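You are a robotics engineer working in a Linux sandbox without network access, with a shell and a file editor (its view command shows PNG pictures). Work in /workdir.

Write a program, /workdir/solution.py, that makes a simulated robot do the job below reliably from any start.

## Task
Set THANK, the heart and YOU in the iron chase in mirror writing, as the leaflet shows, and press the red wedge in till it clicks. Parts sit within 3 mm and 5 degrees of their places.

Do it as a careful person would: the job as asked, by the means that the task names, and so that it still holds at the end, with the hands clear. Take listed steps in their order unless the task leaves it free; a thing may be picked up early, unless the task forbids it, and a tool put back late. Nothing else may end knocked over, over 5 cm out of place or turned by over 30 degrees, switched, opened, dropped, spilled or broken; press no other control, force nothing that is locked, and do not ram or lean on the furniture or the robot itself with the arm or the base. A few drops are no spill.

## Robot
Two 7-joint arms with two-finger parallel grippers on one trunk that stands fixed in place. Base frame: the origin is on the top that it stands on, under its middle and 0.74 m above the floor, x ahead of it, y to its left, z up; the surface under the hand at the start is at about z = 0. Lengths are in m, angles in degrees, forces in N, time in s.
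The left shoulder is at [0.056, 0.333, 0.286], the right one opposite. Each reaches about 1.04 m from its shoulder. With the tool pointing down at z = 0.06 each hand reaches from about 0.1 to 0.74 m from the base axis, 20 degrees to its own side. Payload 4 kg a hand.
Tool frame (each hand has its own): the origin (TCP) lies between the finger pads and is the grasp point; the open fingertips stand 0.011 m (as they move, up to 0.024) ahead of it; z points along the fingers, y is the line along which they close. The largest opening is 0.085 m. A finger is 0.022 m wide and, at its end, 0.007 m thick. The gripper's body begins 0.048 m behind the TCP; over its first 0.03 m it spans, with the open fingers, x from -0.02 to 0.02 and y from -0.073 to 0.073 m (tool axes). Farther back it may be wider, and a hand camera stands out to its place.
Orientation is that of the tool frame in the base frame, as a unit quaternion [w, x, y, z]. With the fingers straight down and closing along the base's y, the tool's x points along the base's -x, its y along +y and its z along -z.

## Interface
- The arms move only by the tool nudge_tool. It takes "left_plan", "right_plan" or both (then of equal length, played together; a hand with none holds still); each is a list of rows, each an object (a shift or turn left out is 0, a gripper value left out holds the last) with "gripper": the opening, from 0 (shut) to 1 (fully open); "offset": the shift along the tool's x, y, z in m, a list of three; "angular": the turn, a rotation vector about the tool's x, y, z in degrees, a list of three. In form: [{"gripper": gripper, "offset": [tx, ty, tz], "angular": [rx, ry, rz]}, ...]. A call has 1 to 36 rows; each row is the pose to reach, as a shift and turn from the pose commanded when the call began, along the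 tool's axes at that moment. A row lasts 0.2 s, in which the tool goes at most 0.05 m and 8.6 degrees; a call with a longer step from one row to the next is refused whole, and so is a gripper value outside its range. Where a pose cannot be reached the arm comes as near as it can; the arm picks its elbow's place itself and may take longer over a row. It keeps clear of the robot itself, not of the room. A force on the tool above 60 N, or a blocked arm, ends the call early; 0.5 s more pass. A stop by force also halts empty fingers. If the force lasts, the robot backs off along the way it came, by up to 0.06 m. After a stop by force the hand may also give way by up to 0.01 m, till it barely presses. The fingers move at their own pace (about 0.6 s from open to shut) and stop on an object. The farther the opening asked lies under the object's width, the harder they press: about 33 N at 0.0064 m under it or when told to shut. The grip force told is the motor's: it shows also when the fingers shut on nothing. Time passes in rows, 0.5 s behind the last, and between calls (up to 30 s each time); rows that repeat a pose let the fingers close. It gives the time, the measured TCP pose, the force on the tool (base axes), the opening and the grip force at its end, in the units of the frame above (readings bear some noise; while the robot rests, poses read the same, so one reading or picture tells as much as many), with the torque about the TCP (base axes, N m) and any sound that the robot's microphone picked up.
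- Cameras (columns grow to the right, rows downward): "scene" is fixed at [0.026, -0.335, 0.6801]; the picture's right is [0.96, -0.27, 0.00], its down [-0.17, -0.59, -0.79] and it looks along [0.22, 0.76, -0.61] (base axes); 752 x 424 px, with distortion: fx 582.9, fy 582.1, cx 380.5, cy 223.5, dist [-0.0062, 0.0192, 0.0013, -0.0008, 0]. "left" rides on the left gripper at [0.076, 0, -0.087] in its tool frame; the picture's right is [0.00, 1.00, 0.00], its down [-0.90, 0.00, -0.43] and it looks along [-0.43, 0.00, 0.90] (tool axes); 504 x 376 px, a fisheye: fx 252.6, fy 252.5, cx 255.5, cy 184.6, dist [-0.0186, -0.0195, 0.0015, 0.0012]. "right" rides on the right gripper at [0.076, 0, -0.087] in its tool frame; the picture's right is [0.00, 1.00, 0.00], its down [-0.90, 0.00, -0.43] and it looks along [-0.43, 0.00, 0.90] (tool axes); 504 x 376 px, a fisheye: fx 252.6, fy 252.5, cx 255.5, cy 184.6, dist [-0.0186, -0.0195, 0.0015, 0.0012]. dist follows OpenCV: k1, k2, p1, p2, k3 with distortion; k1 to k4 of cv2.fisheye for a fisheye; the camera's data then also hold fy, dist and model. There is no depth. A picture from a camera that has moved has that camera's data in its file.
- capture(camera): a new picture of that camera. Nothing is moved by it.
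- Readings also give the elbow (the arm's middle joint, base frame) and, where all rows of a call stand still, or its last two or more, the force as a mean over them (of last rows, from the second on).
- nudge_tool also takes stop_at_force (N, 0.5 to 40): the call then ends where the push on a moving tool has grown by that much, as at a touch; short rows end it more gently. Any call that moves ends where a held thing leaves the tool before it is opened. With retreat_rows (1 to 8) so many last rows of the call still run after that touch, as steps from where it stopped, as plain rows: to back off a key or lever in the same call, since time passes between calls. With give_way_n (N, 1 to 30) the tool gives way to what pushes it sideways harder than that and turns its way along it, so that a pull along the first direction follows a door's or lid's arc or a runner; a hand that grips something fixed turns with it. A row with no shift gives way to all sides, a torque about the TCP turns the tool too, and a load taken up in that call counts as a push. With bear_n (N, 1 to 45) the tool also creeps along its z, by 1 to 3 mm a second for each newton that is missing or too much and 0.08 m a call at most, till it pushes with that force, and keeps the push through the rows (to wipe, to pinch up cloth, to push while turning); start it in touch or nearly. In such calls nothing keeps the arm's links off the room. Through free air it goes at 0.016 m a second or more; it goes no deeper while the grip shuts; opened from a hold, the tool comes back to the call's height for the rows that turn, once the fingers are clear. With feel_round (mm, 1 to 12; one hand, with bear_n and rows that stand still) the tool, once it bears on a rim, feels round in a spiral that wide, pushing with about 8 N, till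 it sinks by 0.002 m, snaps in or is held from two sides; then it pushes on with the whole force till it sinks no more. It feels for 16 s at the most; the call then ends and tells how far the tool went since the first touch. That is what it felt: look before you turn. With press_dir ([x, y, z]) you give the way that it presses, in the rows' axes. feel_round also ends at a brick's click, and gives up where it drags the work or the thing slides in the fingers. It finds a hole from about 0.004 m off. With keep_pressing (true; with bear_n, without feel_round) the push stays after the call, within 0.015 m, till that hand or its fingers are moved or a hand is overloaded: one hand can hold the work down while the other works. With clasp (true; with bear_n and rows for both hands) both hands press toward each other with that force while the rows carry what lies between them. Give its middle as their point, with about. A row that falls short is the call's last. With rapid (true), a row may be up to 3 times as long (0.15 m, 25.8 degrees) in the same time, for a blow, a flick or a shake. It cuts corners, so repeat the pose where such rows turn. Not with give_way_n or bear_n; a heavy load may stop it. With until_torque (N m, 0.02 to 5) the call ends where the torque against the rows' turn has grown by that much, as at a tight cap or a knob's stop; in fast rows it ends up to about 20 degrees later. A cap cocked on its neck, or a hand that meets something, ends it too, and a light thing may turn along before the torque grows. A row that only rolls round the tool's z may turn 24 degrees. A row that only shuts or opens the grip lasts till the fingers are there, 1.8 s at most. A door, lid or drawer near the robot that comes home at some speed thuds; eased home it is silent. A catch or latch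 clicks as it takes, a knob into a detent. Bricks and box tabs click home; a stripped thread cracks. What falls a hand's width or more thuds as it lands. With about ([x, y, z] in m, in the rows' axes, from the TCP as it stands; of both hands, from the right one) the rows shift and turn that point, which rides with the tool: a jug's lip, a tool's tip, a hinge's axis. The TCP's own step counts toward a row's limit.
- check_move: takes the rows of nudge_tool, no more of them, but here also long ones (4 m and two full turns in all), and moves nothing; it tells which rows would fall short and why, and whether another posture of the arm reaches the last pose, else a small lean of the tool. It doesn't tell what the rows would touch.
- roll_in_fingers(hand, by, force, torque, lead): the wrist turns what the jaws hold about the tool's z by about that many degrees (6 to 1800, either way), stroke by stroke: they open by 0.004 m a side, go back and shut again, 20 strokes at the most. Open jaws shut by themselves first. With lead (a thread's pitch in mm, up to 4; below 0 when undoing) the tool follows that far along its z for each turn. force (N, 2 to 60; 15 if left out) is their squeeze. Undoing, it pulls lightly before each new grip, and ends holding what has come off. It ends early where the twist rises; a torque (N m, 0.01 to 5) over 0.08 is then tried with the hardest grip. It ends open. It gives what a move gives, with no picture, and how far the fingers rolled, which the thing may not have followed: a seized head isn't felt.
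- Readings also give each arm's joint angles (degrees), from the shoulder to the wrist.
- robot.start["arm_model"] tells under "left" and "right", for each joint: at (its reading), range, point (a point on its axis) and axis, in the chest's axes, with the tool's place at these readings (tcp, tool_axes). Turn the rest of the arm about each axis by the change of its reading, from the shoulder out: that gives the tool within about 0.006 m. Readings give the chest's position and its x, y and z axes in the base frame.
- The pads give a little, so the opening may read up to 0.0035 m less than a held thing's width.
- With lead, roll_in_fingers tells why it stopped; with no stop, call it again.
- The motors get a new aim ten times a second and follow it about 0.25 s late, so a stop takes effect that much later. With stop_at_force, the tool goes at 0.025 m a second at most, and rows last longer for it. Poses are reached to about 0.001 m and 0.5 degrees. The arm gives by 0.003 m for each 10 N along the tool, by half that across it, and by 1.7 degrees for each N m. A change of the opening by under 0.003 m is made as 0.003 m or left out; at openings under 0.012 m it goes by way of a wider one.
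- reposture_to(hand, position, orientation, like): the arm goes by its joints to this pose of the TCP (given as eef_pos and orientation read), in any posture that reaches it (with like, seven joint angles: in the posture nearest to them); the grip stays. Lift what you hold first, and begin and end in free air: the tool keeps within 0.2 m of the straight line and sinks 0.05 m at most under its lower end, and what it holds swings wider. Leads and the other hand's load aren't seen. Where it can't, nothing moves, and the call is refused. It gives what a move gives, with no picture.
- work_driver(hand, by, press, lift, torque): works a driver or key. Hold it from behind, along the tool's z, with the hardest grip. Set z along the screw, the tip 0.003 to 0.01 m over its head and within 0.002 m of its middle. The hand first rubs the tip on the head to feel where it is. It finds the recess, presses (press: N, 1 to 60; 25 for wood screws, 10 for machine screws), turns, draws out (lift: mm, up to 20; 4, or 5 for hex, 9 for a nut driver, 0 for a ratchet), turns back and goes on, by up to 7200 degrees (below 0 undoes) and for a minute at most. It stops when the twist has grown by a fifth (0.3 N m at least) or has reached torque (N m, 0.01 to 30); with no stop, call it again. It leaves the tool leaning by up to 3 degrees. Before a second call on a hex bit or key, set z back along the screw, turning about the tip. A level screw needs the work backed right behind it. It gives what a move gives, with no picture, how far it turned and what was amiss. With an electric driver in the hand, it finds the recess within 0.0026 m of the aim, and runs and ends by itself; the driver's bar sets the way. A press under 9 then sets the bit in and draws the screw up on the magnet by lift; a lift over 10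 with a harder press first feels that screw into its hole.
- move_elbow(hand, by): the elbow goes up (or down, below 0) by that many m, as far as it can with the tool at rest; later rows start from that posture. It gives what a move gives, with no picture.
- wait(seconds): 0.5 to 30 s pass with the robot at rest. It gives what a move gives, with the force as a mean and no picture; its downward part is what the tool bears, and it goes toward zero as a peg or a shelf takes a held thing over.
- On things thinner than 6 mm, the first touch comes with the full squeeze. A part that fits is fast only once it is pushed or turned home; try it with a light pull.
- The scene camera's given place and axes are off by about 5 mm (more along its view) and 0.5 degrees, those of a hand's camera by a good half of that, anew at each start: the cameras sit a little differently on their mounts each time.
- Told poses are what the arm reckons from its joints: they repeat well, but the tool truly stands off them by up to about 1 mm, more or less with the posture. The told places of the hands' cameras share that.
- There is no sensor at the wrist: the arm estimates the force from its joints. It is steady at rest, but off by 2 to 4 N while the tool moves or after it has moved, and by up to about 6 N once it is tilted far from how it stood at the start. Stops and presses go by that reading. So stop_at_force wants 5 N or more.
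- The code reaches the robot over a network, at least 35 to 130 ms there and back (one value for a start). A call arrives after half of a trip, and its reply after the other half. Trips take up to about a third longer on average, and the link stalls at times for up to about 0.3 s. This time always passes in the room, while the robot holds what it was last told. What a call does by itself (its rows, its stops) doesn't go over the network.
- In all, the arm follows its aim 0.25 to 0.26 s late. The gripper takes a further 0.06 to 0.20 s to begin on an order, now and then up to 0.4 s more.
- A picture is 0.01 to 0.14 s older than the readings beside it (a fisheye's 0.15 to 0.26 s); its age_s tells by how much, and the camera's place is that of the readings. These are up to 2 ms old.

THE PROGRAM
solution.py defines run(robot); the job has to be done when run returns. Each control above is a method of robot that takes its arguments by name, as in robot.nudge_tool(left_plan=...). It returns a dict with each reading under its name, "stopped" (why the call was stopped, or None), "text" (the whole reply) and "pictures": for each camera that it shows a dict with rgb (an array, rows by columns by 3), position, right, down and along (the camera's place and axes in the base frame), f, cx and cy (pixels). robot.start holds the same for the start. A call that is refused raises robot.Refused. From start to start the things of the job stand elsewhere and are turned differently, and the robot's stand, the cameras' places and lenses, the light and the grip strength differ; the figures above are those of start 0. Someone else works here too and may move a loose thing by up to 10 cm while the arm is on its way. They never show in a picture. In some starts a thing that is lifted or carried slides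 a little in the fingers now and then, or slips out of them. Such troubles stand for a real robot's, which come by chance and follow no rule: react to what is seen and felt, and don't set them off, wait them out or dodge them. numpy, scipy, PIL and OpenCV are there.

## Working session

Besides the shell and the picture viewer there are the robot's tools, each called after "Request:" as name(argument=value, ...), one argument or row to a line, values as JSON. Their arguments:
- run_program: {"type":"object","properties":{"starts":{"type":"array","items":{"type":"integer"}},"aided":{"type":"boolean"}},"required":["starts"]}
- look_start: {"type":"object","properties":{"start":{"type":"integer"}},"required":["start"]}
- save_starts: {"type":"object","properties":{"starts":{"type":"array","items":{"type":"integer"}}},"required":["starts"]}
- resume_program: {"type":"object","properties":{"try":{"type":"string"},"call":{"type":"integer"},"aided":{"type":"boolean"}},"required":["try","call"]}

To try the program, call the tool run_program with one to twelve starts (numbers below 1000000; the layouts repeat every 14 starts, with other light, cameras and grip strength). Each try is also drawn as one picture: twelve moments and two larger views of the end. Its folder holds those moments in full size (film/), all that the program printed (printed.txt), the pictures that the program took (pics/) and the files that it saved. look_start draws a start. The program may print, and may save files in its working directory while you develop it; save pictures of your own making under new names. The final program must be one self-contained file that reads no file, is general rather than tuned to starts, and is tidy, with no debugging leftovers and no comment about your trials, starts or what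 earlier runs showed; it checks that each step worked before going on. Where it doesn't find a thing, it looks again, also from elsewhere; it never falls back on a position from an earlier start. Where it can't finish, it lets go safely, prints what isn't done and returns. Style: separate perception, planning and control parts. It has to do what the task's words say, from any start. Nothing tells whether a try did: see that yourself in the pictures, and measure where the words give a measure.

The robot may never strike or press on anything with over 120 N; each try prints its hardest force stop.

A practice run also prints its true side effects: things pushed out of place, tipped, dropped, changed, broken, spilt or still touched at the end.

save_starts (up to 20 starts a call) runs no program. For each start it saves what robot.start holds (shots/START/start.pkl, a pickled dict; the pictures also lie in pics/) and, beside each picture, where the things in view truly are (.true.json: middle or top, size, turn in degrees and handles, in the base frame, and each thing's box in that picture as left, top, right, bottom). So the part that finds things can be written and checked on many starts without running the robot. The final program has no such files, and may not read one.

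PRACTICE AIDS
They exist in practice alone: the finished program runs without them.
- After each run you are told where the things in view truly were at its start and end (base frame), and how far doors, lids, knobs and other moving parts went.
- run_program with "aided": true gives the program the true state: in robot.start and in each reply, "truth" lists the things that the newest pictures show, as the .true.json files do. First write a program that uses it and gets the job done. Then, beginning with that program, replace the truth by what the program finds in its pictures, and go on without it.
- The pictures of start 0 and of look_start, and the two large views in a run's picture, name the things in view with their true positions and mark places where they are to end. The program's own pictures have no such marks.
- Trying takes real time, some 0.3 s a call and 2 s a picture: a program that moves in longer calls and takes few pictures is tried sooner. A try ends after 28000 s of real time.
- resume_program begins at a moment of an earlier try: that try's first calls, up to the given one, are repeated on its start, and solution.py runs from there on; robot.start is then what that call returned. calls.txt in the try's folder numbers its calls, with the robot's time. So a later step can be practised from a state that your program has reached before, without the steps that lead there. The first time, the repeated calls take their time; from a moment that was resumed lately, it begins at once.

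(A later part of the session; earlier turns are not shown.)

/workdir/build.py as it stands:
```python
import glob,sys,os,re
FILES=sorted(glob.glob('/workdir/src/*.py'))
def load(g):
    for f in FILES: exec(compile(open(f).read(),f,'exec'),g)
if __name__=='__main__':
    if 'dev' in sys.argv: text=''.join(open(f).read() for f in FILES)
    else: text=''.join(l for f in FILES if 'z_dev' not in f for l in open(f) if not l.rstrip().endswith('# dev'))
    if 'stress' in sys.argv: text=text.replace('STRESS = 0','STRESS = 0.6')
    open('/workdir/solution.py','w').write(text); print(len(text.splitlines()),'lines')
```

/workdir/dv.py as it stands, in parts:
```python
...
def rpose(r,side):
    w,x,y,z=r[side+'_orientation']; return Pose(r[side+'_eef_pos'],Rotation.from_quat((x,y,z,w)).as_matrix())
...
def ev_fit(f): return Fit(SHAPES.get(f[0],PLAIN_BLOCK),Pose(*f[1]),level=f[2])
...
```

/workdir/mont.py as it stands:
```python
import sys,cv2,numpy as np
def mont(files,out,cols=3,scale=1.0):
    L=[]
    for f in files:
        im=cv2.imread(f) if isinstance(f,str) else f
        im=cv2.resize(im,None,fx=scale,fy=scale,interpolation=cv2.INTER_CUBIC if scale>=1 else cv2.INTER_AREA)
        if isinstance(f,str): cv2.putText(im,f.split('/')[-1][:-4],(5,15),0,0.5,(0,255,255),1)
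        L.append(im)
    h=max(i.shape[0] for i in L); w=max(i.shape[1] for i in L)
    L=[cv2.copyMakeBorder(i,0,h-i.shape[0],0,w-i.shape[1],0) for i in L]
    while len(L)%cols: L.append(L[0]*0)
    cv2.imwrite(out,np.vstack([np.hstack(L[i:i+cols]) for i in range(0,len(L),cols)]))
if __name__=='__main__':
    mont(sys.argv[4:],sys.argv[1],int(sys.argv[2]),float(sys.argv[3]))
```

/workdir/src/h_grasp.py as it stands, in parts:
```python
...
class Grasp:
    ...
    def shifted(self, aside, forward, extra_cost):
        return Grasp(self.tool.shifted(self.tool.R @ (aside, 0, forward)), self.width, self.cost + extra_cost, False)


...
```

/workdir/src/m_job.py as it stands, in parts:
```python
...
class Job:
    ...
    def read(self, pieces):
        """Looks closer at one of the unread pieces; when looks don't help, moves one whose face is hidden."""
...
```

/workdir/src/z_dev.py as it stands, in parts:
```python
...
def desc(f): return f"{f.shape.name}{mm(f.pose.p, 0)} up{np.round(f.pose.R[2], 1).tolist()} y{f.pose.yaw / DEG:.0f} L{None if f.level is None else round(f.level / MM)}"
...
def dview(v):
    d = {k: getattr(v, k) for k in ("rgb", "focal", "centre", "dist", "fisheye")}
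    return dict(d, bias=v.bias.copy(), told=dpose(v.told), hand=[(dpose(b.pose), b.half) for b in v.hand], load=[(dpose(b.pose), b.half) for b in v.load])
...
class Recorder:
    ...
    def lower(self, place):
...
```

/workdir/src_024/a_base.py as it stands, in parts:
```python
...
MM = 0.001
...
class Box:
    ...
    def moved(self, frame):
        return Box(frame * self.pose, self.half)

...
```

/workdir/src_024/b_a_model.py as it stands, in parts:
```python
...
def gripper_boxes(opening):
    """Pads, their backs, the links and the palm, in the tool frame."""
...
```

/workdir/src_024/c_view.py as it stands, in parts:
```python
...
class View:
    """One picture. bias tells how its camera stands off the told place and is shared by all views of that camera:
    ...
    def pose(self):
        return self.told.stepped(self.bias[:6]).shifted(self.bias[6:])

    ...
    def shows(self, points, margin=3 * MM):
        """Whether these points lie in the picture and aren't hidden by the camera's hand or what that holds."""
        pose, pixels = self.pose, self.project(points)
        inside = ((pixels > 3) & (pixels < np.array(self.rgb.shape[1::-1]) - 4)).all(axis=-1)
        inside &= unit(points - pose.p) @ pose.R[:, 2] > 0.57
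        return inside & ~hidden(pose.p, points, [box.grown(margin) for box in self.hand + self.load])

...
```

Request:
run_program(
  starts=[14,17,20,23,26,21],
  aided=true,
)

```text
start 14: the program ran to its end; ended at 1566 s after 964 calls; force stops 0; side effects: none; picture: runs/027_start14/film.png
truly, at the start (base frame, m): letter t block middle [0.258, -0.004, 0.021], turned 74.0 degrees; letter h block middle [0.144, 0.192, 0.017], turned 111.0 degrees; letter a block middle [0.2, 0.304, 0.021], turned 112.0 degrees; letter n block middle [0.178, 0.461, 0.021], turned -108.0 degrees; letter k block middle [0.391, 0.551, 0.021], turned 169.0 degrees; heart block middle [0.338, 0.459, 0.021], turned 90.0 degrees; letter y block middle [0.272, 0.605, 0.021], turned 177.0 degrees; letter o block middle [0.17, 0.596, 0.021], turned -140.0 degrees; letter u block middle [0.23, 0.119, 0.021], turned 14.0 degrees; locking wedge middle [0.142, 0.136, 0.015], turned 114.0 degrees; letter s block middle [0.326, 0.115, 0.021], turned -87.0 degrees; letter e block middle [0.261, 0.555, 0.021], turned -2.0 degrees; crystal middle [0.754, 0.631, 0.18], turned -126.0 degrees; pebble middle [0.722, 0.781, 0.199], turned -150.0 degrees; wood type leaflet middle [0.5, 0.3, 0.133], turned -90.0 degrees; crystal middle [0.756, 0.556, 0.17], turned -65.0 degrees
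truly, at the end (base frame, m): letter t block middle [0.257, 0.202, 0.026], turned -90.0 degrees; letter h block middle [0.257, 0.222, 0.026], turned -90.0 degrees; letter a block middle [0.257, 0.244, 0.026], turned -90.0 degrees; letter n block middle [0.257, 0.267, 0.026], turned 90.0 degrees; letter k block middle [0.257, 0.288, 0.026], turned -90.0 degrees; heart block middle [0.257, 0.312, 0.026], turned -90.0 degrees; letter y block middle [0.257, 0.336, 0.026], turned -90.0 degrees; letter o block middle [0.257, 0.358, 0.026], turned 90.0 degrees; letter u block middle [0.257, 0.378, 0.026], turned -90.0 degrees; locking wedge middle [0.257, 0.398, 0.024], turned -90.0 degrees; yellow rainbow t-shirt middle [0.294, -0.249, 0.033], its own corners (two of the hem, then the upper outer ends) [[0.228, -0.252, 0.002], [0.284, -0.254, 0.001], [0.322, -0.347, 0.001], [0.236, -0.171, 0.006]], the middle of its top edge [0.377, -0.255, 0.002], 20% lying open; letter e block middle [0.261, 0.555, 0.021], turned -2.0 degrees; iron chase middle [0.257, 0.3, 0.017], turned -90.0 degrees; wood type project board middle [0.276, 0.3, 0.005], turned -90.0 degrees
Going on after a mishap: T slipped out of the fingers.
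Going on after a mishap: H slipped out of the fingers.
Going on after a mishap: A slipped out of the fingers.
Going on after a mishap: A slipped out of the fingers.
Going on after a mishap: N slipped out of the fingers.
Going on after a mishap: K slipped out of the fingers.
Going on after a mishap: heart slipped out of the fingers.
Going on after a mishap: U slipped out of the fingers.
Going on after a mishap: the chase isn't where it was.
The line is set and the wedge has clicked in.

start 17: the program ran to its end; ended at 506 s after 297 calls; force stops 0; side effects: none; picture: runs/027_start17/film.png
truly, at the start (base frame, m): letter t block middle [0.217, 0.077, 0.021], turned -33.0 degrees; letter h block middle [0.127, 0.147, 0.014], turned -106.0 degrees; letter a block middle [0.264, 0.089, 0.021], turned -134.0 degrees; letter n block middle [0.284, 0.483, 0.021], turned -132.0 degrees; letter k block middle [0.382, 0.59, 0.021], turned 65.0 degrees; heart block middle [0.342, 0.388, 0.021], turned 89.0 degrees; letter y block middle [0.309, 0.339, 0.021], turned -2.0 degrees; letter o block middle [0.222, 0.585, 0.021], turned 3.0 degrees; letter u block middle [0.391, 0.018, 0.021], turned 142.0 degrees; locking wedge middle [0.19, 0.256, 0.019], turned 22.0 degrees; letter s block middle [0.326, 0.115, 0.021], turned -87.0 degrees; letter e block middle [0.261, 0.555, 0.021], turned -2.0 degrees; wood type leaflet middle [0.504, 0.294, 0.133], turned -90.0 degrees; crystal middle [0.756, 0.556, 0.17], turned -65.0 degrees; yellow rainbow t-shirt middle [0.294, -0.249, 0.033], its own corners (two of the hem, then the upper outer ends) [[0.228, -0.252, 0.002], [0.284, -0.254, 0.001], [0.322, -0.347, 0.001], [0.236, -0.171, 0.006]],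 the middle of its top edge [0.377, -0.255, 0.002], 20% lying open; crystal middle [0.754, 0.631, 0.18], turned -126.0 degrees
truly, at the end (base frame, m): letter t block middle [0.256, 0.202, 0.026], turned -90.0 degrees; letter h block middle [0.257, 0.203, 0.049], turned -92.0 degrees; letter a block middle [0.264, 0.089, 0.021], turned -134.0 degrees; letter n block middle [0.284, 0.483, 0.021], turned -132.0 degrees; letter k block middle [0.382, 0.59, 0.021], turned 65.0 degrees; heart block middle [0.342, 0.388, 0.021], turned 89.0 degrees; letter y block middle [0.309, 0.339, 0.021], turned -2.0 degrees; letter o block middle [0.222, 0.585, 0.021], turned 3.0 degrees; letter u block middle [0.391, 0.018, 0.021], turned 142.0 degrees; locking wedge middle [0.19, 0.256, 0.019], turned 22.0 degrees; yellow rainbow t-shirt middle [0.294, -0.249, 0.033], its own corners (two of the hem, then the upper outer ends) [[0.228, -0.252, 0.002], [0.284, -0.254, 0.001], [0.322, -0.347, 0.001], [0.236, -0.171, 0.006]], the middle of its top edge [0.377, -0.255, 0.002], 20% lying open; letter e block middle [0.261, 0.555, 0.021], turned -2.0 degrees; iron chase middle [0.256, 0.3, 0.017], turned -90.0 degrees; wood type project board middle [0.276, 0.3, 0.005], turned -90.0 degrees
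Going on after a mishap: T slipped out of the fingers.
Going on after a mishap: H slipped out of the fingers.
Traceback (most recent call last):
  File "solution.py", line 2121, in run
    job.do()
    ~~~~~~^^
  File "solution.py", line 1929, in do
    if self.next_action():
       ~~~~~~~~~~~~~~~~^^
  File "solution.py", line 1951, in next_action
    self.work_on(scene.still_to_set()[0])
    ~~~~~~~~~~~~^^^^^^^^^^^^^^^^^^^^^^^^^
  File "solution.py", line 1972, in work_on
    self.search(name)
    ~~~~~~~~~~~^^^^^^
  File "solution.py", line 2040, in search
    raise Stuck(f"{name} wasn't found")
<run_path>.Stuck: T wasn't found
Stopped: T wasn't found. Not done: T isn't set, H isn't set, A isn't set, N isn't set, K isn't set, heart isn't set, Y isn't set, O isn't set, U isn't set, wedge isn't set, the wedge hasn't clicked.

start 20: the program ran to its end; ended at 3181 s after 1852 calls; force stops 0; side effects: none; picture: runs/027_start20/film.png
truly, at the start (base frame, m): letter t block middle [0.18, -0.043, 0.012], turned 58.0 degrees; letter h block middle [0.21, 0.142, 0.021], turned -98.0 degrees; letter a block middle [0.2, 0.249, 0.021], turned -159.0 degrees; letter n block middle [0.163, 0.448, 0.021], turned 167.0 degrees; letter k block middle [0.135, 0.382, 0.011], turned 38.0 degrees; heart block middle [0.349, 0.416, 0.021], turned -65.0 degrees; letter y block middle [0.242, 0.458, 0.021], turned 41.0 degrees; letter o block middle [0.328, 0.6, 0.021], turned -102.0 degrees; letter u block middle [0.163, 0.156, 0.021], turned 138.0 degrees; locking wedge middle [0.388, 0.0, 0.019], turned -139.0 degrees; letter s block middle [0.326, 0.115, 0.021], turned -87.0 degrees; letter e block middle [0.261, 0.555, 0.021], turned -2.0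 degrees; wood type leaflet middle [0.5, 0.3, 0.133], turned -90.0 degrees; yellow rainbow t-shirt middle [0.294, -0.249, 0.033], its own corners (two of the hem, then the upper outer ends) [[0.228, -0.252, 0.002], [0.284, -0.254, 0.001], [0.322, -0.347, 0.001], [0.236, -0.171, 0.006]], the middle of its top edge [0.377, -0.255, 0.002], 20% lying open; iron chase middle [0.256, 0.3, 0.017], turned -90.0 degrees; wood type project board middle [0.276, 0.3, 0.005], turned -90.0 degrees
truly, at the end (base frame, m): letter t block middle [0.256, 0.202, 0.026], turned -90.0 degrees; letter h block middle [0.256, 0.222, 0.026], turned 90.0 degrees; letter a block middle [0.257, 0.244, 0.026], turned -90.0 degrees; letter n block middle [0.257, 0.267, 0.026], turned -90.0 degrees; letter k block middle [0.256, 0.288, 0.026], turned -90.0 degrees; heart block middle [0.256, 0.312, 0.026], turned -90.0 degrees; letter y block middle [0.256, 0.336, 0.026], turned -90.0 degrees; letter o block middle [0.256, 0.358, 0.026], turned -90.0 degrees; letter u block middle [0.252, 0.382, 0.031], turned -92.0 degrees; locking wedge middle [0.388, 0.0, 0.019], turned -139.0 degrees; yellow rainbow t-shirt middle [0.294, -0.249, 0.033], its own corners (two of the hem, then the upper outer ends) [[0.228, -0.252, 0.002], [0.284, -0.254, 0.001], [0.322, -0.347, 0.001], [0.236, -0.171, 0.006]], the middle of its top edge [0.377, -0.255, 0.002], 20% lying open; letter e block middle [0.261, 0.555, 0.021], turned -2.0 degrees; iron chase middle [0.256, 0.3, 0.017], turned -90.0 degrees; wood type project board middle [0.276, 0.3, 0.005], turned -90.0 degrees
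Going on after a mishap: H slipped out of the fingers.
Going on after a mishap: A slipped out of the fingers.
Going on after a mishap: N slipped out of the fingers.
Going on after a mishap: K slipped out of the fingers.
Going on after a mishap: Y slipped out of the fingers.
Going on after a mishap: Y slipped out of the fingers.
Going on after a mishap: O slipped out of the fingers.
Going on after a mishap: U slipped out of the fingers.
Traceback (most recent call last):
  File "solution.py", line 2121, in run
    job.do()
    ~~~~~~^^
  File "solution.py", line 1934, in do
    raise Stuck("it took too many tries")
<run_path>.Stuck: it took too many tries
Stopped: it took too many tries. Not done: N isn't set, K isn't set, heart isn't set, Y isn't set, O isn't set, U isn't set, wedge isn't set, the wedge hasn't clicked.

start 23: the program ran to its end; ended at 1292 s after 806 calls; force stops 0; side effects: none; picture: runs/027_start23/film.png
truly, at the start (base frame, m): letter t block middle [0.127, 0.008, 0.012], turned 170.0 degrees; letter h block middle [0.13, 0.348, 0.011], turned -11.0 degrees; letter a block middle [0.324, 0.074, 0.021], turned -103.0 degrees; letter n block middle [0.2, 0.337, 0.021], turned -177.0 degrees; letter k block middle [0.2, 0.148, 0.021], turned -12.0 degrees; heart block middle [0.351, 0.167, 0.021], turned -71.0 degrees; letter y block middle [0.28, 0.454, 0.021], turned -144.0 degrees; letter o block middle [0.185, 0.428, 0.021], turned 99.0 degrees; letter u block middle [0.296, 0.016, 0.021], turned -72.0 degrees; locking wedge middle [0.392, 0.012, 0.019], turned -128.0 degrees; wood type leaflet middle [0.5, 0.3, 0.133], turned -90.0 degrees; letter s block middle [0.326, 0.115, 0.021], turned -87.0 degrees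; letter e block middle [0.261, 0.555, 0.021], turned -2.0 degrees; iron chase middle [0.256, 0.3, 0.017], turned -90.0 degrees; wood type project board middle [0.276, 0.3, 0.005], turned -90.0 degrees; crystal middle [0.757, 0.442, 0.167], turned -157.0 degrees
truly, at the end (base frame, m): letter t block middle [0.256, 0.202, 0.026], turned -90.0 degrees; letter h block middle [0.256, 0.222, 0.026], turned 90.0 degrees; letter a block middle [0.256, 0.245, 0.026], turned -90.0 degrees; letter n block middle [0.256, 0.267, 0.026], turned -90.0 degrees; letter k block middle [0.256, 0.289, 0.026], turned -90.0 degrees; heart block middle [0.256, 0.312, 0.026], turned -90.0 degrees; letter y block middle [0.256, 0.336, 0.026], turned -90.0 degrees; letter o block middle [0.256, 0.358, 0.026], turned -90.0 degrees; letter u block middle [0.256, 0.378, 0.026], turned -90.0 degrees; locking wedge middle [0.256, 0.398, 0.024], turned -90.0 degrees; yellow rainbow t-shirt middle [0.294, -0.249, 0.033], its own corners (two of the hem, then the upper outer ends) [[0.228, -0.252, 0.002], [0.284, -0.254, 0.001], [0.322, -0.347, 0.001], [0.237, -0.171, 0.006]], the middle of its top edge [0.377, -0.255, 0.002], 20% lying open; letter e block middle [0.261, 0.555, 0.021], turned -2.0 degrees; iron chase middle [0.256, 0.3, 0.017], turned -90.0 degrees; wood type project board middle [0.276, 0.3, 0.005], turned -90.0 degrees
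Going on after a mishap: T slipped out of the fingers.
Going on after a mishap: the arm was stopped on its way.
Going on after a mishap: H slipped out of the fingers.
Going on after a mishap: N slipped out of the fingers.
Going on after a mishap: K slipped out of the fingers.
Going on after a mishap: Y slipped out of the fingers.
Going on after a mishap: O slipped out of the fingers.
Going on after a mishap: wedge slipped out of the fingers.
The line is set and the wedge has clicked in.

start 26: the program ran to its end; ended at 1170 s after 770 calls; force stops 0; side effects: none; picture: runs/027_start26/film.png
truly, at the start (base frame, m): letter t block middle [0.218, 0.012, 0.021], turned -25.0 degrees; letter h block middle [0.177, 0.275, 0.021], turned 25.0 degrees; letter a block middle [0.127, 0.083, 0.012], turned -146.0 degrees; letter n block middle [0.196, 0.399, 0.021], turned -134.0 degrees; letter k block middle [0.199, 0.217, 0.021], turned 152.0 degrees; heart block middle [0.37, 0.52, 0.021], turned 30.0 degrees; letter y block middle [0.312, 0.593, 0.021], turned 134.0 degrees; letter o block middle [0.175, 0.344, 0.021], turned 42.0 degrees; letter u block middle [0.214, 0.092, 0.021], turned -71.0 degrees; locking wedge middle [0.224, 0.154, 0.019], turned -114.0 degrees; letter s block middle [0.326, 0.115, 0.021], turned -87.0 degrees; letter e block middle [0.261, 0.555, 0.021], turned -2.0 degrees; wood type leaflet middle [0.5, 0.3, 0.133], turned -90.0 degrees; pebble middle [0.722, 0.781, 0.199], turned -150.0 degrees; crystal middle [0.754, 0.631, 0.18], turned -126.0 degrees; pebble middle [0.722, 0.78, 0.182], turned 140.0 degrees
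truly, at the end (base frame, m): letter t block middle [0.257, 0.202, 0.026], turned -90.0 degrees; letter h block middle [0.257, 0.222, 0.026], turned 90.0 degrees; letter a block middle [0.257, 0.245, 0.026], turned -90.0 degrees; letter n block middle [0.257, 0.267, 0.026], turned 90.0 degrees; letter k block middle [0.257, 0.289, 0.026], turned -90.0 degrees; heart block middle [0.257, 0.312, 0.026], turned -90.0 degrees; letter y block middle [0.257, 0.337, 0.026], turned -90.0 degrees; letter o block middle [0.257, 0.358, 0.026], turned -90.0 degrees; letter u block middle [0.257, 0.378, 0.026], turned -90.0 degrees; locking wedge middle [0.257, 0.398, 0.024], turned -90.0 degrees; yellow rainbow t-shirt middle [0.294, -0.249, 0.033], its own corners (two of the hem, then the upper outer ends) [[0.228, -0.252, 0.002], [0.284, -0.254, 0.001], [0.322, -0.347, 0.001], [0.236, -0.171, 0.006]], the middle of its top edge [0.377, -0.255, 0.002], 20% lying open; letter e block middle [0.261, 0.555, 0.021], turned -2.0 degrees; iron chase middle [0.257, 0.3, 0.017], turned -90.0 degrees; wood type project board middle [0.276, 0.3, 0.005], turned -90.0 degrees
Going on after a mishap: T slipped out of the fingers.
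Going on after a mishap: Y slipped out of the fingers.
Going on after a mishap: A slipped out of the fingers.
Going on after a mishap: A slipped out of the fingers.
Going on after a mishap: K slipped out of the fingers.
Going on after a mishap: O slipped out of the fingers.
The line is set and the wedge has clicked in.

start 21: the program ran to its end; ended at 1689 s after 1024 calls; force stops 0; side effects: none; picture: runs/027_start21/film.png
truly, at the start (base frame, m): letter t block middle [0.242, -0.056, 0.021], turned 24.0 degrees; letter h block middle [0.141, 0.173, 0.016], turned 105.0 degrees; letter a block middle [0.129, 0.058, 0.014], turned -81.0 degrees; letter n block middle [0.211, 0.535, 0.011], turned 120.0 degrees; letter k block middle [0.143, 0.232, 0.012], turned -11.0 degrees; heart block middle [0.334, 0.248, 0.021], turned -132.0 degrees; letter y block middle [0.134, 0.298, 0.011], turned -118.0 degrees; letter o block middle [0.201, 0.389, 0.021], turned 136.0 degrees; letter u block middle [0.241, 0.022, 0.021], turned -71.0 degrees; locking wedge middle [0.131, 0.097, 0.009], turned 11.0 degrees; letter s block middle [0.326, 0.015, 0.021], turned -87.0 degrees; wood type leaflet middle [0.5, 0.2, 0.133], turned -90.0 degrees; iron chase middle [0.256, 0.2, 0.017], turned -90.0 degrees; wood type project board middle [0.276, 0.2, 0.005], turned -90.0 degrees; letter e block middle [0.261, 0.455, 0.021], turned -2.0 degrees; pebble middle [0.722, 0.681, 0.199], turned -150.0 degrees
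truly, at the end (base frame, m): letter t block middle [0.256, 0.102, 0.026], turned -90.0 degrees; letter h block middle [0.256, 0.122, 0.026], turned 90.0 degrees; letter a block middle [0.255, 0.145, 0.026], turned -90.0 degrees; letter n block middle [0.256, 0.167, 0.026], turned -90.0 degrees; letter k block middle [0.256, 0.189, 0.026], turned -90.0 degrees; heart block middle [0.256, 0.212, 0.026], turned -90.0 degrees; letter y block middle [0.256, 0.236, 0.026], turned -90.0 degrees; letter o block middle [0.255, 0.258, 0.026], turned -90.0 degrees; letter u block middle [0.256, 0.278, 0.026], turned -90.0 degrees; locking wedge middle [0.256, 0.298, 0.024], turned 90.0 degrees; yellow rainbow t-shirt middle [0.294, -0.349, 0.033], its own corners (two of the hem, then the upper outer ends) [[0.228, -0.352, 0.002], [0.284, -0.354, 0.001], [0.322, -0.447, 0.001], [0.236, -0.271, 0.006]], the middle of its top edge [0.377, -0.355, 0.002], 20% lying open; letter e block middle [0.261, 0.455, 0.021], turned -2.0 degrees; letter s block middle [0.326, 0.015, 0.021], turned -87.0 degrees
Going on after a mishap: H slipped out of the fingers.
Going on after a mishap: A slipped out of the fingers.
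Going on after a mishap: N slipped out of the fingers.
Going on after a mishap: K slipped out of the fingers.
Going on after a mishap: Y slipped out of the fingers.
Going on after a mishap: O slipped out of the fingers.
Going on after a mishap: U slipped out of the fingers.
Going on after a mishap: wedge slipped out of the fingers.
The line is set and the wedge has clicked in.
```

```bash
cd /workdir && ls runs/027_start17 runs/027_start20 && awk '/DROP: \(.H/{f=1} f' runs/027_start17/log.txt | cut -c1-190 | head -60
```

```text
runs/027_start17:
calls.txt
film
film.png
log.pkl
log.txt
pics
printed.txt
solution.py

runs/027_start20:
calls.txt
film
film.png
log.pkl
log.txt
pics
printed.txt
solution.py
261 DROP: ('H', np.str_('back'), [15.0, 8.0, 0.0], -2)
261 action: --- H pieces hwYSOKENAUT
267 action: --- H pieces hwYSOKENAUT
272 action: --- H pieces hwYSOKENAUT
276 identify: K[262.0, 231.0, 26.0] up[0.0, 0.0, 1.0] y129 L14 n1 miss0.18 rival E 1.05
276 action: --- H pieces hwYSOKENAUTK?
283 gone: K[262.0, 231.0, 26.0] up[0.0, 0.0, 1.0] y129 L14 0.16
283 identify: H[265.0, 182.0, 37.0] up[0.0, 0.0, 1.0] y55 L25 n1 miss0.23 rival Y 1.48
283 action: --- H pieces hwYSOKENAUTH
286 step: H[265.0, 182.0, 37.0] up[0.0, 0.0, 1.0] y55 L25 right w28 cost0.16 mid[-2.0, 2.0] tilt 6>6 to H[255.0, 222.0, 26.0] up[0.0, 0.0, 1.0] y90 L14
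289 confirm: H d[-4.3, -2.5, 0.0] r[0.0, 0.0, 22.7] miss1.92 vis0.93
289 identify: E[252.0, 182.0, 37.0] up[0.0, 0.0, 1.0] y-35 L25 n1 miss0.23 rival E 1.02
289 identify: E[255.0, 205.0, 34.0] up[-1.0, 0.0, 0.0] y0 L25 n1 miss0.30 rival heart 1.10
289 action: --- T pieces hwYSOKENAUE?E?
298 gone: E[252.0, 182.0, 37.0] up[0.0, 0.0, 1.0] y-35 L25 0.21
298 action: --- T pieces hwYSOKENAUE?
304 confirm: E d[0.0, 2.0, -8.5] r[-8.3, 0.0, 0.0] miss0.48 vis0.99
304 identify: H[256.0, 197.0, 40.0] up[-0.0, -0.2, 1.0] y-97 LNone n1 miss0.17 rival N 1.31
304 action: --- T pieces hwYSOKENAUH
310 action: --- T pieces hwYSOKENAUH
314 action: --- T pieces hwYSOKENAUH
324 action: --- T pieces hwYSOKENAUH
327 action: --- T pieces hwYSOKENAUH
330 action: --- T pieces hwYSOKENAUH
334 action: --- T pieces hwYSOKENAUH
343 action: --- T pieces hwYSOKENAUH
347 identify: T[261.0, 233.0, 26.0] up[0.0, 0.0, 1.0] y-63 L14 n1 miss0.15 rival E 0.87
347 action: --- T pieces hwYSOKENAUHT?
351 confirm: T d[3.2, -4.2, 0.0] r[0.0, 0.0, -21.4] miss0.58 vis0.83
351 identify: E[248.0, 230.0, 26.0] up[0.0, 0.0, 1.0] y-146 L14 n1 miss0.17 rival E 1.01
351 action: --- T pieces hwYSOKENAUHE?
364 gone: E[248.0, 230.0, 26.0] up[0.0, 0.0, 1.0] y-146 L14 0.16
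364 identify: U[267.0, 195.0, 66.0] up[0.0, 0.0, 1.0] y-112 L54 n1 miss0.99 rival U 1.00
364 action: --- T pieces hwYSOKENAUH
377 identify: A[247.0, 248.0, 26.0] up[0.0, 0.0, 1.0] y54 L14 n1 miss0.17 rival T 1.27
377 try_slot: ('T', [])
377 action: --- T pieces hwYSOKENAUHA?
384 gone: A[247.0, 248.0, 26.0] up[0.0, 0.0, 1.0] y54 L14 0.16
384 action: --- T pieces hwYSOKENAUH
388 action: --- T pieces hwYSOKENAUH
392 identify: T[258.0, 209.0, 68.0] up[0.0, 1.0, 0.0] y91 L54 n1 miss0.41 rival T 1.04
392 action: --- T pieces hwYSOKENAUH
397 action: --- T pieces hwYSOKENAUH
401 identify: heart[246.0, -175.0, 13.0] up[1.0, 0.0, 0.0] y0 L0 n1 miss0.45 rival heart 1.00
401 action: --- T pieces hwYSOKENAUH
409 action: --- T pieces hwYSOKENAUH
416 action: --- T pieces hwYSOKENAUH
420 action: --- T pieces hwYSOKENAUH
423 action: --- T pieces hwYSOKENAUH
431 identify: T[262.0, 249.0, 26.0] up[0.0, 0.0, 1.0] y-58 L14 n1 miss0.17 rival K 0.95
431 try_slot: ('T', [])
431 action: --- T pieces hwYSOKENAUHT?
435 gone: T[262.0, 249.0, 26.0] up[0.0, 0.0, 1.0] y-58 L14 0.15
435 identify: E[258.0, 210.0, 68.0] up[0.0, -1.0, 0.0] y-89 L54 n1 miss0.73 rival E 1.00
435 action: --- T pieces hwYSOKENAUH
443 action: --- T pieces hwYSOKENAUH
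453 action: --- T pieces hwYSOKENAUH
461 identify: heart[310.0, -182.0, 13.0] up[-1.0, 0.0, 0.0] y0 L0 n1 miss0.48 rival heart 1.00
461 action: --- T pieces hwYSOKENAUH
465 action: --- T pieces hwYSOKENAUH
```

```bash
cd /workdir && awk '/DROP: \(.U/{f=1} f' runs/027_start20/log.txt | cut -c1-190 | head -90; wc -l runs/027_start20/log.txt
```

```text
1360 DROP: ('U', np.str_('slot'), [-2.0, -11.0, 0.0], -1)
1360 action: --- U pieces wSETHANKhYO
1366 identify: E[246.0, 374.0, 28.0] up[0.0, 1.0, 0.0] y-7 L14 n1 miss0.14 rival S 1.01
1366 action: --- U pieces wSETHANKhYOE?
1370 confirm: E d[5.0, 0.0, 0.7] r[0.0, 8.9, 0.0] miss0.19 vis0.47
1370 identify: E[251.0, 372.0, 28.0] up[0.0, 1.0, 0.0] y-2 L14 n1 miss0.19 rival Y 0.91
1370 action: --- O pieces wSETHANKhYE?
1382 identify: E[246.0, 376.0, 56.0] up[0.0, -1.0, 0.0] y89 L42 n1 miss0.30 rival E 1.00
1382 identify: T[257.0, 354.0, 52.0] up[1.0, 0.0, 0.0] y0 L42 n1 miss0.58 rival T 1.00
1382 action: --- O pieces wSETHANKhYE?
1401 confirm: E d[0.3, 0.0, -0.6] r[0.0, -2.8, 0.0] miss0.35 vis0.82
1401 identify: U[242.0, 367.0, 39.0] up[-0.6, -0.6, 0.5] y177 LNone n1 miss0.12 rival U 1.34
1401 identify: U[263.0, 397.0, 26.0] up[0.0, 0.0, 1.0] y-124 L14 n1 miss0.33 rival E 0.93
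1401 action: --- O pieces wSETHANKhYU?U?
1408 confirm: U d[5.6, 3.2, 0.0] r[0.0, 0.0, -47.6] miss0.71 vis1.00
1408 identify: O[259.0, 375.0, 28.0] up[0.0, 1.0, 0.0] y-1 L14 n1 miss0.46 rival O 1.14
1408 identify: U[255.0, 380.0, 26.0] up[0.0, 0.0, 1.0] y-75 L14 n1 miss0.26 rival U 1.24
1408 identify: O[256.0, 358.0, 26.0] up[0.0, 0.0, 1.0] y91 L14 n1 miss0.13 rival U 1.57
1408 action: --- U pieces wSETHANKhYU?O
1421 confirm: U d[-3.8, 2.7, 0.0] r[0.0, 0.0, -27.0] miss0.34 vis0.68
1421 identify: U[256.0, 384.0, 26.0] up[0.0, 0.0, 1.0] y-100 L14 n1 miss0.35 rival E 0.75
1421 identify: T[256.0, 373.0, 48.0] up[0.0, 0.0, 1.0] y5 L37 n1 miss0.23 rival T 1.00
1421 action: --- U pieces wSETHANKhYU?O
1436 confirm: U d[2.3, -4.0, 0.0] r[0.0, 0.0, 3.6] miss0.60 vis0.89
1436 identify: U[256.0, 392.0, 35.0] up[-0.5, 0.7, 0.5] y116 LNone n1 miss0.18 rival E 1.07
1436 action: --- U pieces wSETHANKhYU?O
1441 confirm: U d[-2.8, 0.3, -3.3] r[-4.8, 5.7, 4.6] miss0.28 vis0.91
1441 identify: U[254.0, 387.0, 33.0] up[-0.6, 0.6, 0.5] y119 LNone n2 miss0.22 rival A 0.97
1441 action: --- U pieces wSETHANKhYU?O
1452 confirm: U d[-3.3, -0.1, -4.0] r[-4.8, 4.7, 3.9] miss0.27 vis0.94
1452 identify: U[253.0, 381.0, 32.0] up[0.0, -0.6, 0.8] y-91 LNone n1 miss0.06 rival U 2.08
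1452 action: --- U pieces wSETHANKhYUO
1461 step: U[253.0, 381.0, 32.0] up[0.0, -0.6, 0.8] y-91 LNone left w20 cost1.08 mid[14.0, 6.0] tilt 22>15 to U[336.0, 44.0, 20.0] up[0.0, 0.0, 1.0] y180 L9
1464 gone: U[253.0, 381.0, 32.0] up[0.0, -0.6, 0.8] y-91 LNone 0.16
1464 action: --- U pieces wSETHANKhYO
1468 identify: U[253.0, 381.0, 32.0] up[-0.0, -0.6, 0.8] y-90 LNone n1 miss0.03 rival U 1.53
1468 action: --- U pieces wSETHANKhYOU
1468 step: U[253.0, 381.0, 32.0] up[-0.0, -0.6, 0.8] y-90 LNone left w20 cost1.08 mid[14.0, 6.0] tilt 25>15 to U[336.0, 44.0, 20.0] up[0.0, 0.0, 1.0] y180 L9
1482 gone: U[253.0, 381.0, 32.0] up[-0.0, -0.6, 0.8] y-90 LNone 0.16
1482 action: --- U pieces wSETHANKhYO
1486 identify: heart[250.0, 373.0, 39.0] up[0.0, 1.0, 0.0] y-130 L25 n1 miss0.20 rival Y 1.02
1486 action: --- O pieces wSETHANKhYh?
1489 identify: heart[258.0, 356.0, 28.0] up[0.0, 1.0, 0.0] y89 L14 n1 miss0.35 rival heart 1.00
1489 action: --- O pieces wSETHANKhYh?
1495 confirm: heart d[1.1, 0.0, 7.6] r[0.0, -16.2, 0.0] miss0.36 vis0.78
1495 identify: U[268.0, 365.0, 35.0] up[-1.0, 0.0, 0.0] y0 L25 n1 miss0.29 rival U 1.03
1495 action: --- O pieces wSETHANKhYU?
1502 confirm: U d[0.0, 6.8, -3.6] r[-29.9, 0.0, 0.0] miss0.46 vis0.95
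1502 identify: U[269.0, 369.0, 35.0] up[-1.0, 0.0, 0.0] y0 L25 n1 miss0.57 rival T 0.75
1502 identify: U[268.0, 355.0, 37.0] up[0.0, 0.0, 1.0] y-64 L25 n1 miss0.26 rival A 0.98
1502 identify: U[249.0, 382.0, 37.0] up[0.0, 0.0, 1.0] y-13 L25 n1 miss0.63 rival A 0.81
1502 action: --- O pieces wSETHANKhYU?
1514 confirm: U d[-3.4, -7.1, 0.0] r[0.0, 0.0, 58.3] miss0.33 vis0.90
1514 identify: O[254.0, 366.0, 26.0] up[0.0, 0.0, -1.0] y98 L14 n1 miss0.31 rival T 0.86
1514 identify: E[250.0, 382.0, 26.0] up[0.0, 0.0, 1.0] y-2 L14 n1 miss0.32 rival T 1.04
1514 action: --- O pieces wSETHANKhYE?
1522 gone: E[250.0, 382.0, 26.0] up[0.0, 0.0, 1.0] y-2 L14 0.15
1522 identify: O[256.0, 357.0, 26.0] up[0.0, 0.0, 1.0] y-90 L14 n1 miss0.19 rival U 1.37
1522 action: --- U pieces wSETHANKhYO
1526 identify: Y[250.0, 379.0, 26.0] up[0.0, 0.0, 1.0] y-42 L14 n1 miss0.37 rival T 1.07
1526 action: --- U pieces wSETHANKhYOY?
1530 confirm: Y d[-0.2, -3.1, 0.0] r[0.0, 0.0, -9.8] miss0.53 vis0.79
1530 identify: U[249.0, 378.0, 24.0] up[1.0, 0.0, 0.0] y0 L14 n1 miss0.38 rival U 1.01
1530 action: --- U pieces wSETHANKhYOU?
1539 confirm: U d[0.0, 1.3, 9.9] r[-33.6, 0.0, 0.0] miss0.17 vis0.69
1539 identify: U[246.0, 386.0, 24.0] up[1.0, 0.0, 0.0] y0 L14 n1 miss0.17 rival T 0.80
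1539 action: --- U pieces wSETHANKhYOU?
1544 confirm: U d[0.0, 2.6, 3.3] r[2.7, 0.0, 0.0] miss0.25 vis0.83
1544 identify: Y[251.0, 383.0, 31.0] up[0.6, -0.2, 0.8] y-170 LNone n2 miss0.05 rival Y 1.01
1544 action: --- U pieces wSETHANKhYOY?
1554 confirm: Y d[0.6, 1.3, -0.2] r[1.4, -0.4, 1.7] miss0.51 vis0.95
1554 identify: U[252.0, 379.0, 28.0] up[0.0, 1.0, 0.0] y99 L14 n1 miss0.48 rival N 0.82
1554 identify: N[259.0, 374.0, 37.0] up[0.0, 0.0, 1.0] y97 L25 n1 miss0.30 rival T 1.02
1554 action: --- U pieces wSETHANKhYON?
1563 confirm: N d[2.0, 6.9, 0.0] r[0.0, 0.0, 4.8] miss0.67 vis0.86
1563 identify: N[251.0, 382.0, 34.0] up[-0.6, 0.2, 0.8] y6 LNone n1 miss0.14 rival K 1.02
1563 action: --- U pieces wSETHANKhYON?
1571 confirm: N d[-3.4, -0.3, -2.5] r[-35.9, 12.8, 46.7] miss0.31 vis0.93
1571 identify: U[252.0, 381.0, 35.0] up[1.0, 0.0, 0.0] y0 L25 n1 miss0.28 rival U 1.00
1571 action: --- U pieces wSETHANKhYOU?
1577 confirm: U d[0.0, -1.2, 2.4] r[10.0, 0.0, 0.0] miss0.62 vis0.99
1577 identify: U[254.0, 381.0, 32.0] up[0.1, -0.6, 0.8] y-92 LNone n1 miss0.11 rival U 1.09
1577 action: --- U pieces wSETHANKhYOU?
1586 confirm: U d[0.8, -0.6, -0.5] r[0.2, -1.4, 1.8] miss0.08 vis0.84
1586 identify: U[253.0, 381.0, 32.0] up[0.0, -0.6, 0.8] y-92 LNone n2 miss0.10 rival U 2.22
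1586 action: --- U pieces wSETHANKhYOU
1586 step: U[253.0, 381.0, 32.0] up[0.0, -0.6, 0.8] y-92 LNone left w20 cost1.08 mid[14.0, 6.0] tilt 21>15 to U[336.0, 44.0, 20.0] up[0.0, 0.0, 1.0] y180 L9
1599 gone: U[253.0, 381.0, 32.0] up[0.0, -0.6, 0.8] y-92 LNone 0.16
1599 action: --- U pieces wSETHANKhYO
1603 identify: E[247.0, 381.0, 28.0] up[0.0, -1.0, 0.0] y-45 L14 n1 miss0.21 rival E 1.01
1388 runs/027_start20/log.txt
```

```bash
cd /workdir && export OMP_NUM_THREADS=1 OPENBLAS_NUM_THREADS=1 && ls -la runs/027_*/log.pkl && cat > drops.py <<'EOF'
import sys,re,glob
for f in sorted(glob.glob(f'runs/{sys.argv[1]}_*/log.txt')):
    L=open(f).read().splitlines(); print(f)
    for i,l in enumerate(L):
        if ' DROP:' in l:
            t=int(l.split()[0]); j=next((j for j in range(i,len(L)) if ' picked:' in L[j]),len(L)-1)
            st=[x for x in L[i:j] if ' step:' in x]
            print('  ',t,l.split('DROP:')[1].replace('np.str_',''),'+',int(L[j].split()[0])-t,'s', sum(' identify' in x for x in L[i:j]),'ids',sum(' gone' in x for x in L[i:j]),'gone',len(st),'steps |',st[-1].split('step:')[1].split(' to ')[0] if st else '', '|',L[j].split('picked:')[-1][-16:])
EOF
python3 drops.py 027; python3 - <<'EOF'
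import pickle
s,log=pickle.load(open('/workdir/runs/027_start17/log.pkl','rb'))
r=[r for n,k,r in log if n=='capture'][-30]
print([t for t in r['truth'] if 'letter h' in t['name']] if isinstance(r['truth'],list) else r['truth'])
EOF
```

```text
-rw-r--r-- 1 agent agent  99571223 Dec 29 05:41 runs/027_start14/log.pkl
-rw-r--r-- 1 agent agent  43925535 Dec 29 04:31 runs/027_start17/log.pkl
-rw-r--r-- 1 agent agent 273480562 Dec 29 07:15 runs/027_start20/log.pkl
-rw-r--r-- 1 agent agent 105543665 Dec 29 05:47 runs/027_start21/log.pkl
-rw-r--r-- 1 agent agent  83407926 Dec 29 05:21 runs/027_start23/log.pkl
-rw-r--r-- 1 agent agent  75279240 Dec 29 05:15 runs/027_start26/log.pkl
runs/027_start14/log.txt
   126  ('T', ('slot'), [-4.0, 4.0, 0.0], 3) + 47 s 5 ids 0 gone 1 steps |  T[256.0, 211.0, 30.0] up[0.0, 0.4, 0.9] y-152 LNone right w19 cost0.08 mid[0.0, -1.0] tilt 11>15 | ] short0.6 w18.6
   263  ('H', ('slot'), [-5.0, 6.0, 0.0], 0) + 51 s 5 ids 0 gone 1 steps |  H[256.0, 229.0, 31.0] up[0.0, -0.9, 0.4] y93 LNone right w22 cost1.14 mid[-10.0, 10.0] tilt 13>50 | ] short0.3 w21.7
   411  ('A', ('slot'), [-7.0, 3.0, 0.0], -2) + 22 s 2 ids 0 gone 1 steps |  A[260.0, 252.0, 32.0] up[-0.0, 0.7, 0.8] y-88 LNone right w23 cost0.95 mid[-1.0, 8.0] tilt 2>40 | ] short0.4 w23.2
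   534  ('N', ('slot'), [-3.0, 7.0, 0.0], -1) + 81 s 8 ids 0 gone 1 steps |  N[262.0, 280.0, 33.0] up[-0.3, -0.5, 0.8] y113 LNone left w22 cost0.25 mid[-1.0, 3.0] tilt 22>45 | ] short0.8 w22.0
   739  ('K', ('slot'), [-6.0, -7.0, 0.0], 9) + 32 s 3 ids 0 gone 1 steps |  K[253.0, 299.0, 33.0] up[-0.1, -0.8, 0.6] y-109 LNone right w21 cost1.05 mid[-1.0, 10.0] tilt 4>50 | ] short0.9 w20.9
   885  ('heart', ('slot'), [-4.0, -7.0, 0.0], 3) + 51 s 4 ids 0 gone 1 steps |  heart[257.0, 325.0, 28.0] up[0.0, -1.0, 0.0] y-103 L14 right w23 cost0.48 mid[0.0, 0.0] tilt 0>0 | ] short0.7 w23.2
   1192  ('U', ('wall'), [-5.0, -28.0, 0.0], 33) + 166 s 14 ids 0 gone 2 steps |  U[204.0, 375.0, 23.0] up[0.0, 1.0, 0.0] y-96 L9 left w20 cost0.00 mid[-1.0, -3.0] tilt 30>30 | ] short0.7 w20.1
runs/027_start17/log.txt
   118  ('T', ('wall'), [3.0, -29.0, 0.0], -3) + 39 s 3 ids 0 gone 1 steps |  T[204.0, 198.0, 23.0] up[0.0, 1.0, 0.0] y-103 L9 right w19 cost0.08 mid[-1.0, -1.0] tilt 45>45 | ] short0.4 w18.8
   261  ('H', ('back'), [15.0, 8.0, 0.0], -2) + 237 s 16 ids 6 gone 1 steps |  H[265.0, 182.0, 37.0] up[0.0, 0.0, 1.0] y55 L25 right w28 cost0.16 mid[-2.0, 2.0] tilt 6>6 | eces hwYSOKENAUH
runs/027_start20/log.txt
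   181  ('H', ('slot'), [-6.0, 4.0, 0.0], -5) + 69 s 6 ids 0 gone 2 steps |  K[258.0, 242.0, 31.0] up[-0.1, -0.5, -0.8] y-43 LNone left w21 cost0.08 mid[-1.0, 1.0] tilt 14>45 | ] short0.5 w23.2
   445  ('A', ('slot'), [-6.0, -12.0, 0.0], 1) + 77 s 6 ids 0 gone 1 steps |  A[259.0, 248.0, 28.0] up[0.0, 1.0, 0.0] y80 L14 right w23 cost0.48 mid[-0.0, 0.0] tilt 0>0 | ] short1.2 w23.6
   647  ('N', ('slot'), [-5.0, 10.0, 0.0], 1) + 31 s 3 ids 0 gone 1 steps |  N[261.0, 274.0, 31.0] up[-0.0, -0.6, 0.8] y90 LNone right w22 cost0.74 mid[-1.0, 6.0] tilt 1>40 | ] short0.3 w22.0
   832  ('K', ('back'), [5.0, -6.0, 0.0], -3) + 45 s 4 ids 0 gone 1 steps |  K[195.0, 314.0, 20.0] up[-1.0, 0.0, 0.0] y0 L9 left w28 cost0.08 mid[1.0, -1.0] tilt 30>30 | ] short0.5 w28.1
   1079  ('Y', ('back'), [9.0, -9.0, 0.0], 5) + 43 s 4 ids 0 gone 2 steps |  Y[207.0, 382.0, 20.0] up[-1.0, 0.0, 0.0] y0 L9 left w28 cost0.08 mid[1.0, -1.0] tilt 30>30 | ] short0.6 w28.1
   1360  ('U', ('slot'), [-2.0, -11.0, 0.0], -1) + 1810 s 328 ids 14 gone 4 steps |  O[256.0, 354.0, 37.0] up[0.0, 0.0, 1.0] y-92 L25 left w28 cost0.25 mid[-1.0, 2.0] tilt 30>30 | rival heart 1.08
runs/027_start21/log.txt
   188  ('H', ('slot'), [-4.0, 11.0, 0.0], 7) + 101 s 10 ids 0 gone 1 steps |  H[254.0, 129.0, 28.0] up[0.0, -1.0, 0.0] y93 L14 right w23 cost0.48 mid[0.0, 0.0] tilt 0>0 | ] short0.9 w23.2
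   642  ('A', ('wall'), [-12.0, -35.0, 0.0], -35) + 28 s 3 ids 0 gone 1 steps |  A[173.0, 161.0, 20.0] up[0.0, 0.0, -1.0] y96 L9 right w23 cost0.08 mid[1.0, 1.0] tilt 45>45 | ] short0.3 w23.2
   761  ('N', ('slot'), [-5.0, 13.0, 0.0], -11) + 45 s 4 ids 0 gone 1 steps |  N[260.0, 181.0, 31.0] up[0.0, 0.7, 0.7] y-80 LNone right w22 cost0.88 mid[-1.0, 8.0] tilt 5>50 | ] short0.5 w22.0
   866  ('K', ('slot'), [-0.0, -3.0, 0.0], 0) + 34 s 3 ids 0 gone 1 steps |  K[253.0, 217.0, 31.0] up[-0.0, -0.6, -0.8] y86 LNone right w21 cost0.08 mid[-1.0, 1.0] tilt 9>45 | ] short1.0 w21.3
   1120  ('Y', ('slot'), [-4.0, 6.0, 0.0], -7) + 23 s 2 ids 0 gone 1 steps |  Y[259.0, 242.0, 32.0] up[0.0, 0.7, 0.7] y-77 LNone right w22 cost0.95 mid[-1.0, 8.0] tilt 2>40 | ] short0.4 w22.4
   1200  ('O', ('slot'), [-6.0, -5.0, 0.0], 3) + 57 s 5 ids 0 gone 1 steps |  O[252.0, 263.0, 31.0] up[0.0, -0.6, 0.8] y-99 LNone right w20 cost0.95 mid[-1.0, 8.0] tilt 3>40 | ] short0.2 w20.5
   1314  ('U', ('wall'), [12.0, -37.0, 0.0], -39) + 69 s 8 ids 0 gone 1 steps |  T[181.0, 249.0, 19.0] up[1.0, 0.0, 0.0] y0 L9 right w28 cost0.00 mid[1.0, -4.0] tilt 0>0 | ] short0.8 w28.1
   1609  ('wedge', ('back'), [6.0, -12.0, 0.0], 3) + 31 s 4 ids 0 gone 1 steps |  wedge[189.0, 322.0, 19.0] up[0.0, 0.0, 1.0] y-162 L9 right w28 cost0.10 mid[-3.0, 2.0] tilt 0>0 | ] short0.9 w28.1
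runs/027_start23/log.txt
   113  ('T', ('wall'), [12.0, 41.0, 0.0], -9) + 23 s 3 ids 1 gone 1 steps |  T[297.0, 191.0, 20.0] up[0.0, 0.0, 1.0] y-92 L9 right w19 cost0.00 mid[-0.0, -5.0] tilt 0>0 | ] short1.0 w19.1
   303  ('H', ('slot'), [-2.0, -3.0, 0.0], 0) + 94 s 12 ids 2 gone 1 steps |  H[253.0, 223.0, 31.0] up[0.0, 0.6, 0.8] y90 LNone right w22 cost0.95 mid[-1.0, 8.0] tilt 2>35 | ] short0.3 w21.6
   480  ('N', ('slot'), [-1.0, 10.0, 0.0], 2) + 40 s 3 ids 0 gone 1 steps |  N[261.0, 269.0, 32.0] up[0.0, 0.7, 0.7] y-91 LNone right w22 cost0.74 mid[-1.0, 6.0] tilt 4>40 | ] short0.4 w22.3
   577  ('K', ('slot'), [-7.0, -12.0, 0.0], 9) + 85 s 7 ids 0 gone 2 steps |  K[255.0, 294.0, 28.0] up[0.0, -1.0, 0.0] y-91 L14 right w23 cost0.48 mid[0.0, 0.0] tilt 0>0 | ] short0.8 w23.0
   837  ('Y', ('slot'), [-4.0, 10.0, 0.0], 7) + 37 s 2 ids 0 gone 1 steps |  Y[260.0, 337.0, 32.0] up[0.0, 0.6, 0.8] y-91 LNone right w22 cost0.74 mid[-1.0, 6.0] tilt 1>40 | ] short0.6 w22.3
   929  ('O', ('wall'), [15.0, -24.0, 0.0], -35) + 50 s 5 ids 0 gone 1 steps |  O[183.0, 365.0, 23.0] up[0.0, -1.0, 0.0] y-111 L9 right w20 cost0.00 mid[-1.0, -5.0] tilt 30>30 | ] short0.4 w20.5
   1137  ('wedge', ('wall'), [14.0, -38.0, 0.0], -19) + 34 s 3 ids 0 gone 1 steps |  wedge[204.0, 390.0, 23.0] up[0.0, 1.0, 0.0] y-57 L9 left w18 cost0.25 mid[-0.0, 4.0] tilt 30>30 | ] short0.4 w18.0
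runs/027_start26/log.txt
   116  ('T', ('slot'), [-3.0, 7.0, 0.0], -2) + 43 s 3 ids 0 gone 1 steps |  T[252.0, 232.0, 26.0] up[0.0, 0.0, -1.0] y1 L14 right w28 cost0.08 mid[-1.0, 1.0] tilt 45>45 | ] short0.9 w28.0
   522  ('A', ('slot'), [-2.0, 5.0, 0.0], 3) + 21 s 2 ids 0 gone 1 steps |  A[261.0, 249.0, 32.0] up[0.0, 0.6, 0.8] y-96 LNone right w23 cost0.74 mid[-1.0, 6.0] tilt 0>40 | ] short0.5 w23.2
   659  ('K', ('back'), [16.0, 3.0, 0.0], 7) + 60 s 4 ids 0 gone 2 steps |  K[258.0, 309.0, 30.0] up[-0.9, -0.5, -0.0] y2 LNone right w23 cost0.65 mid[-0.0, 4.0] tilt 3>30 | ] short0.9 w23.6
   992  ('O', ('wall'), [-8.0, -35.0, 0.0], 26) + 43 s 4 ids 0 gone 1 steps |  O[130.0, 363.0, 12.0] up[0.0, 0.0, 1.0] y88 L0 left w20 cost0.65 mid[-1.0, 4.0] tilt 35>35 | ] short0.5 w20.4
[{'name': 'letter h block', 'centre': [0.257, 0.203, 0.049], 'size': [0.022, 0.028, 0.023], 'yaw': -92.0, 'tilt': 0, 'foot_top_z': [0.037, 0.061]}]
```

```bash
cd /workdir && export OMP_NUM_THREADS=1 OPENBLAS_NUM_THREADS=1 && mkdir -p bench && cat > mkbench.py <<'EOF'
# mkbench.py run... : the views after each drop, with the scene before it and the true place
from dv import *
import re
def tname(n): return 'heart block' if n=='heart' else 'locking wedge' if n=='wedge' else f'letter {n.lower()} block'
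for run in sys.argv[1:]:
    start,log=pickle.load(open(f'runs/{run}/log.pkl','rb')); ev=start['events']; L=open(f'runs/{run}/log.txt').read().splitlines()
    cams={r['pictures'][k['camera']]['rgb'].tobytes()[200000:200064]:k['camera'] for n,k,r in log if n=='capture' and k['camera']!='scene'}
    bias={cams[v['rgb'].tobytes()[200000:200064]]:v['bias'] for e in ev[:40] for v in e['views'] if v['rgb'].tobytes()[200000:200064] in cams}
    for i,l in enumerate(L):
        if ' DROP:' not in l: continue
        t=int(l.split()[0]); name=l.split("'")[1]; j=next((j for j in range(i,len(L)) if ' picked:' in L[j]),len(L)-1); t1=int(L[j].split()[0])
        sc=dict([e for e in ev if e['t']<t-0.6][-1]['scene']); sc['pieces']=[p for p in sc['pieces'] if p[0][0]!=name]
        views=[]; T=None
        for n,k,r in log:
            if n=='capture' and t+0.6<r['clock']<t1:
                tr=[x for x in r.get('truth',[]) if x['name']==tname(name)]
                if not tr: continue
                T=T or tr[0]; s=k['camera']; tool=rpose(r,s).shifted(bias[s][6:])
                v=View(r['pictures'][s],bias[s],[b.moved(tool) for b in gripper_boxes(r[s+'_gripper_width'])]); c=np.array(T['centre'])
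                if np.linalg.norm(c-tr[0]['centre'])<2*MM and np.linalg.norm(c-v.pose.p)<0.3 and v.shows(c[None])[0]: views.append(dict(dview(v),t=r['clock']))
        if not views: continue
        c=np.array(T['centre']); fits=[e['fit'] for e in ev if t<e['t']<=t1+0.6 and e['kind']=='identify' and np.linalg.norm(e['fit'][1][0]-c)<2.5*MM and e['fit'][0]==name]
        pickle.dump(dict(scene=sc,name=name,truth=T,views=views[:22],fit=fits[-1] if fits else None),open(f'bench/{run[:3]}_{run.split("start")[1]}_{name}.pkl','wb'))
        print(run,name,len(views),T['centre'],T['yaw'],T['tilt'],desc(ev_fit(fits[-1])) if fits else None)
EOF
python3 mkbench.py 027_start14 027_start17 027_start20 027_start21 027_start23 027_start26; du -sh bench
```

```text
4.0K	benchTraceback (most recent call last):
  File "/workdir/mkbench.py", line 15, in <module>
    if n=='capture' and t+0.6<r['clock']<t1:
                              ~^^^^^^^^^
KeyError: 'clock'
```

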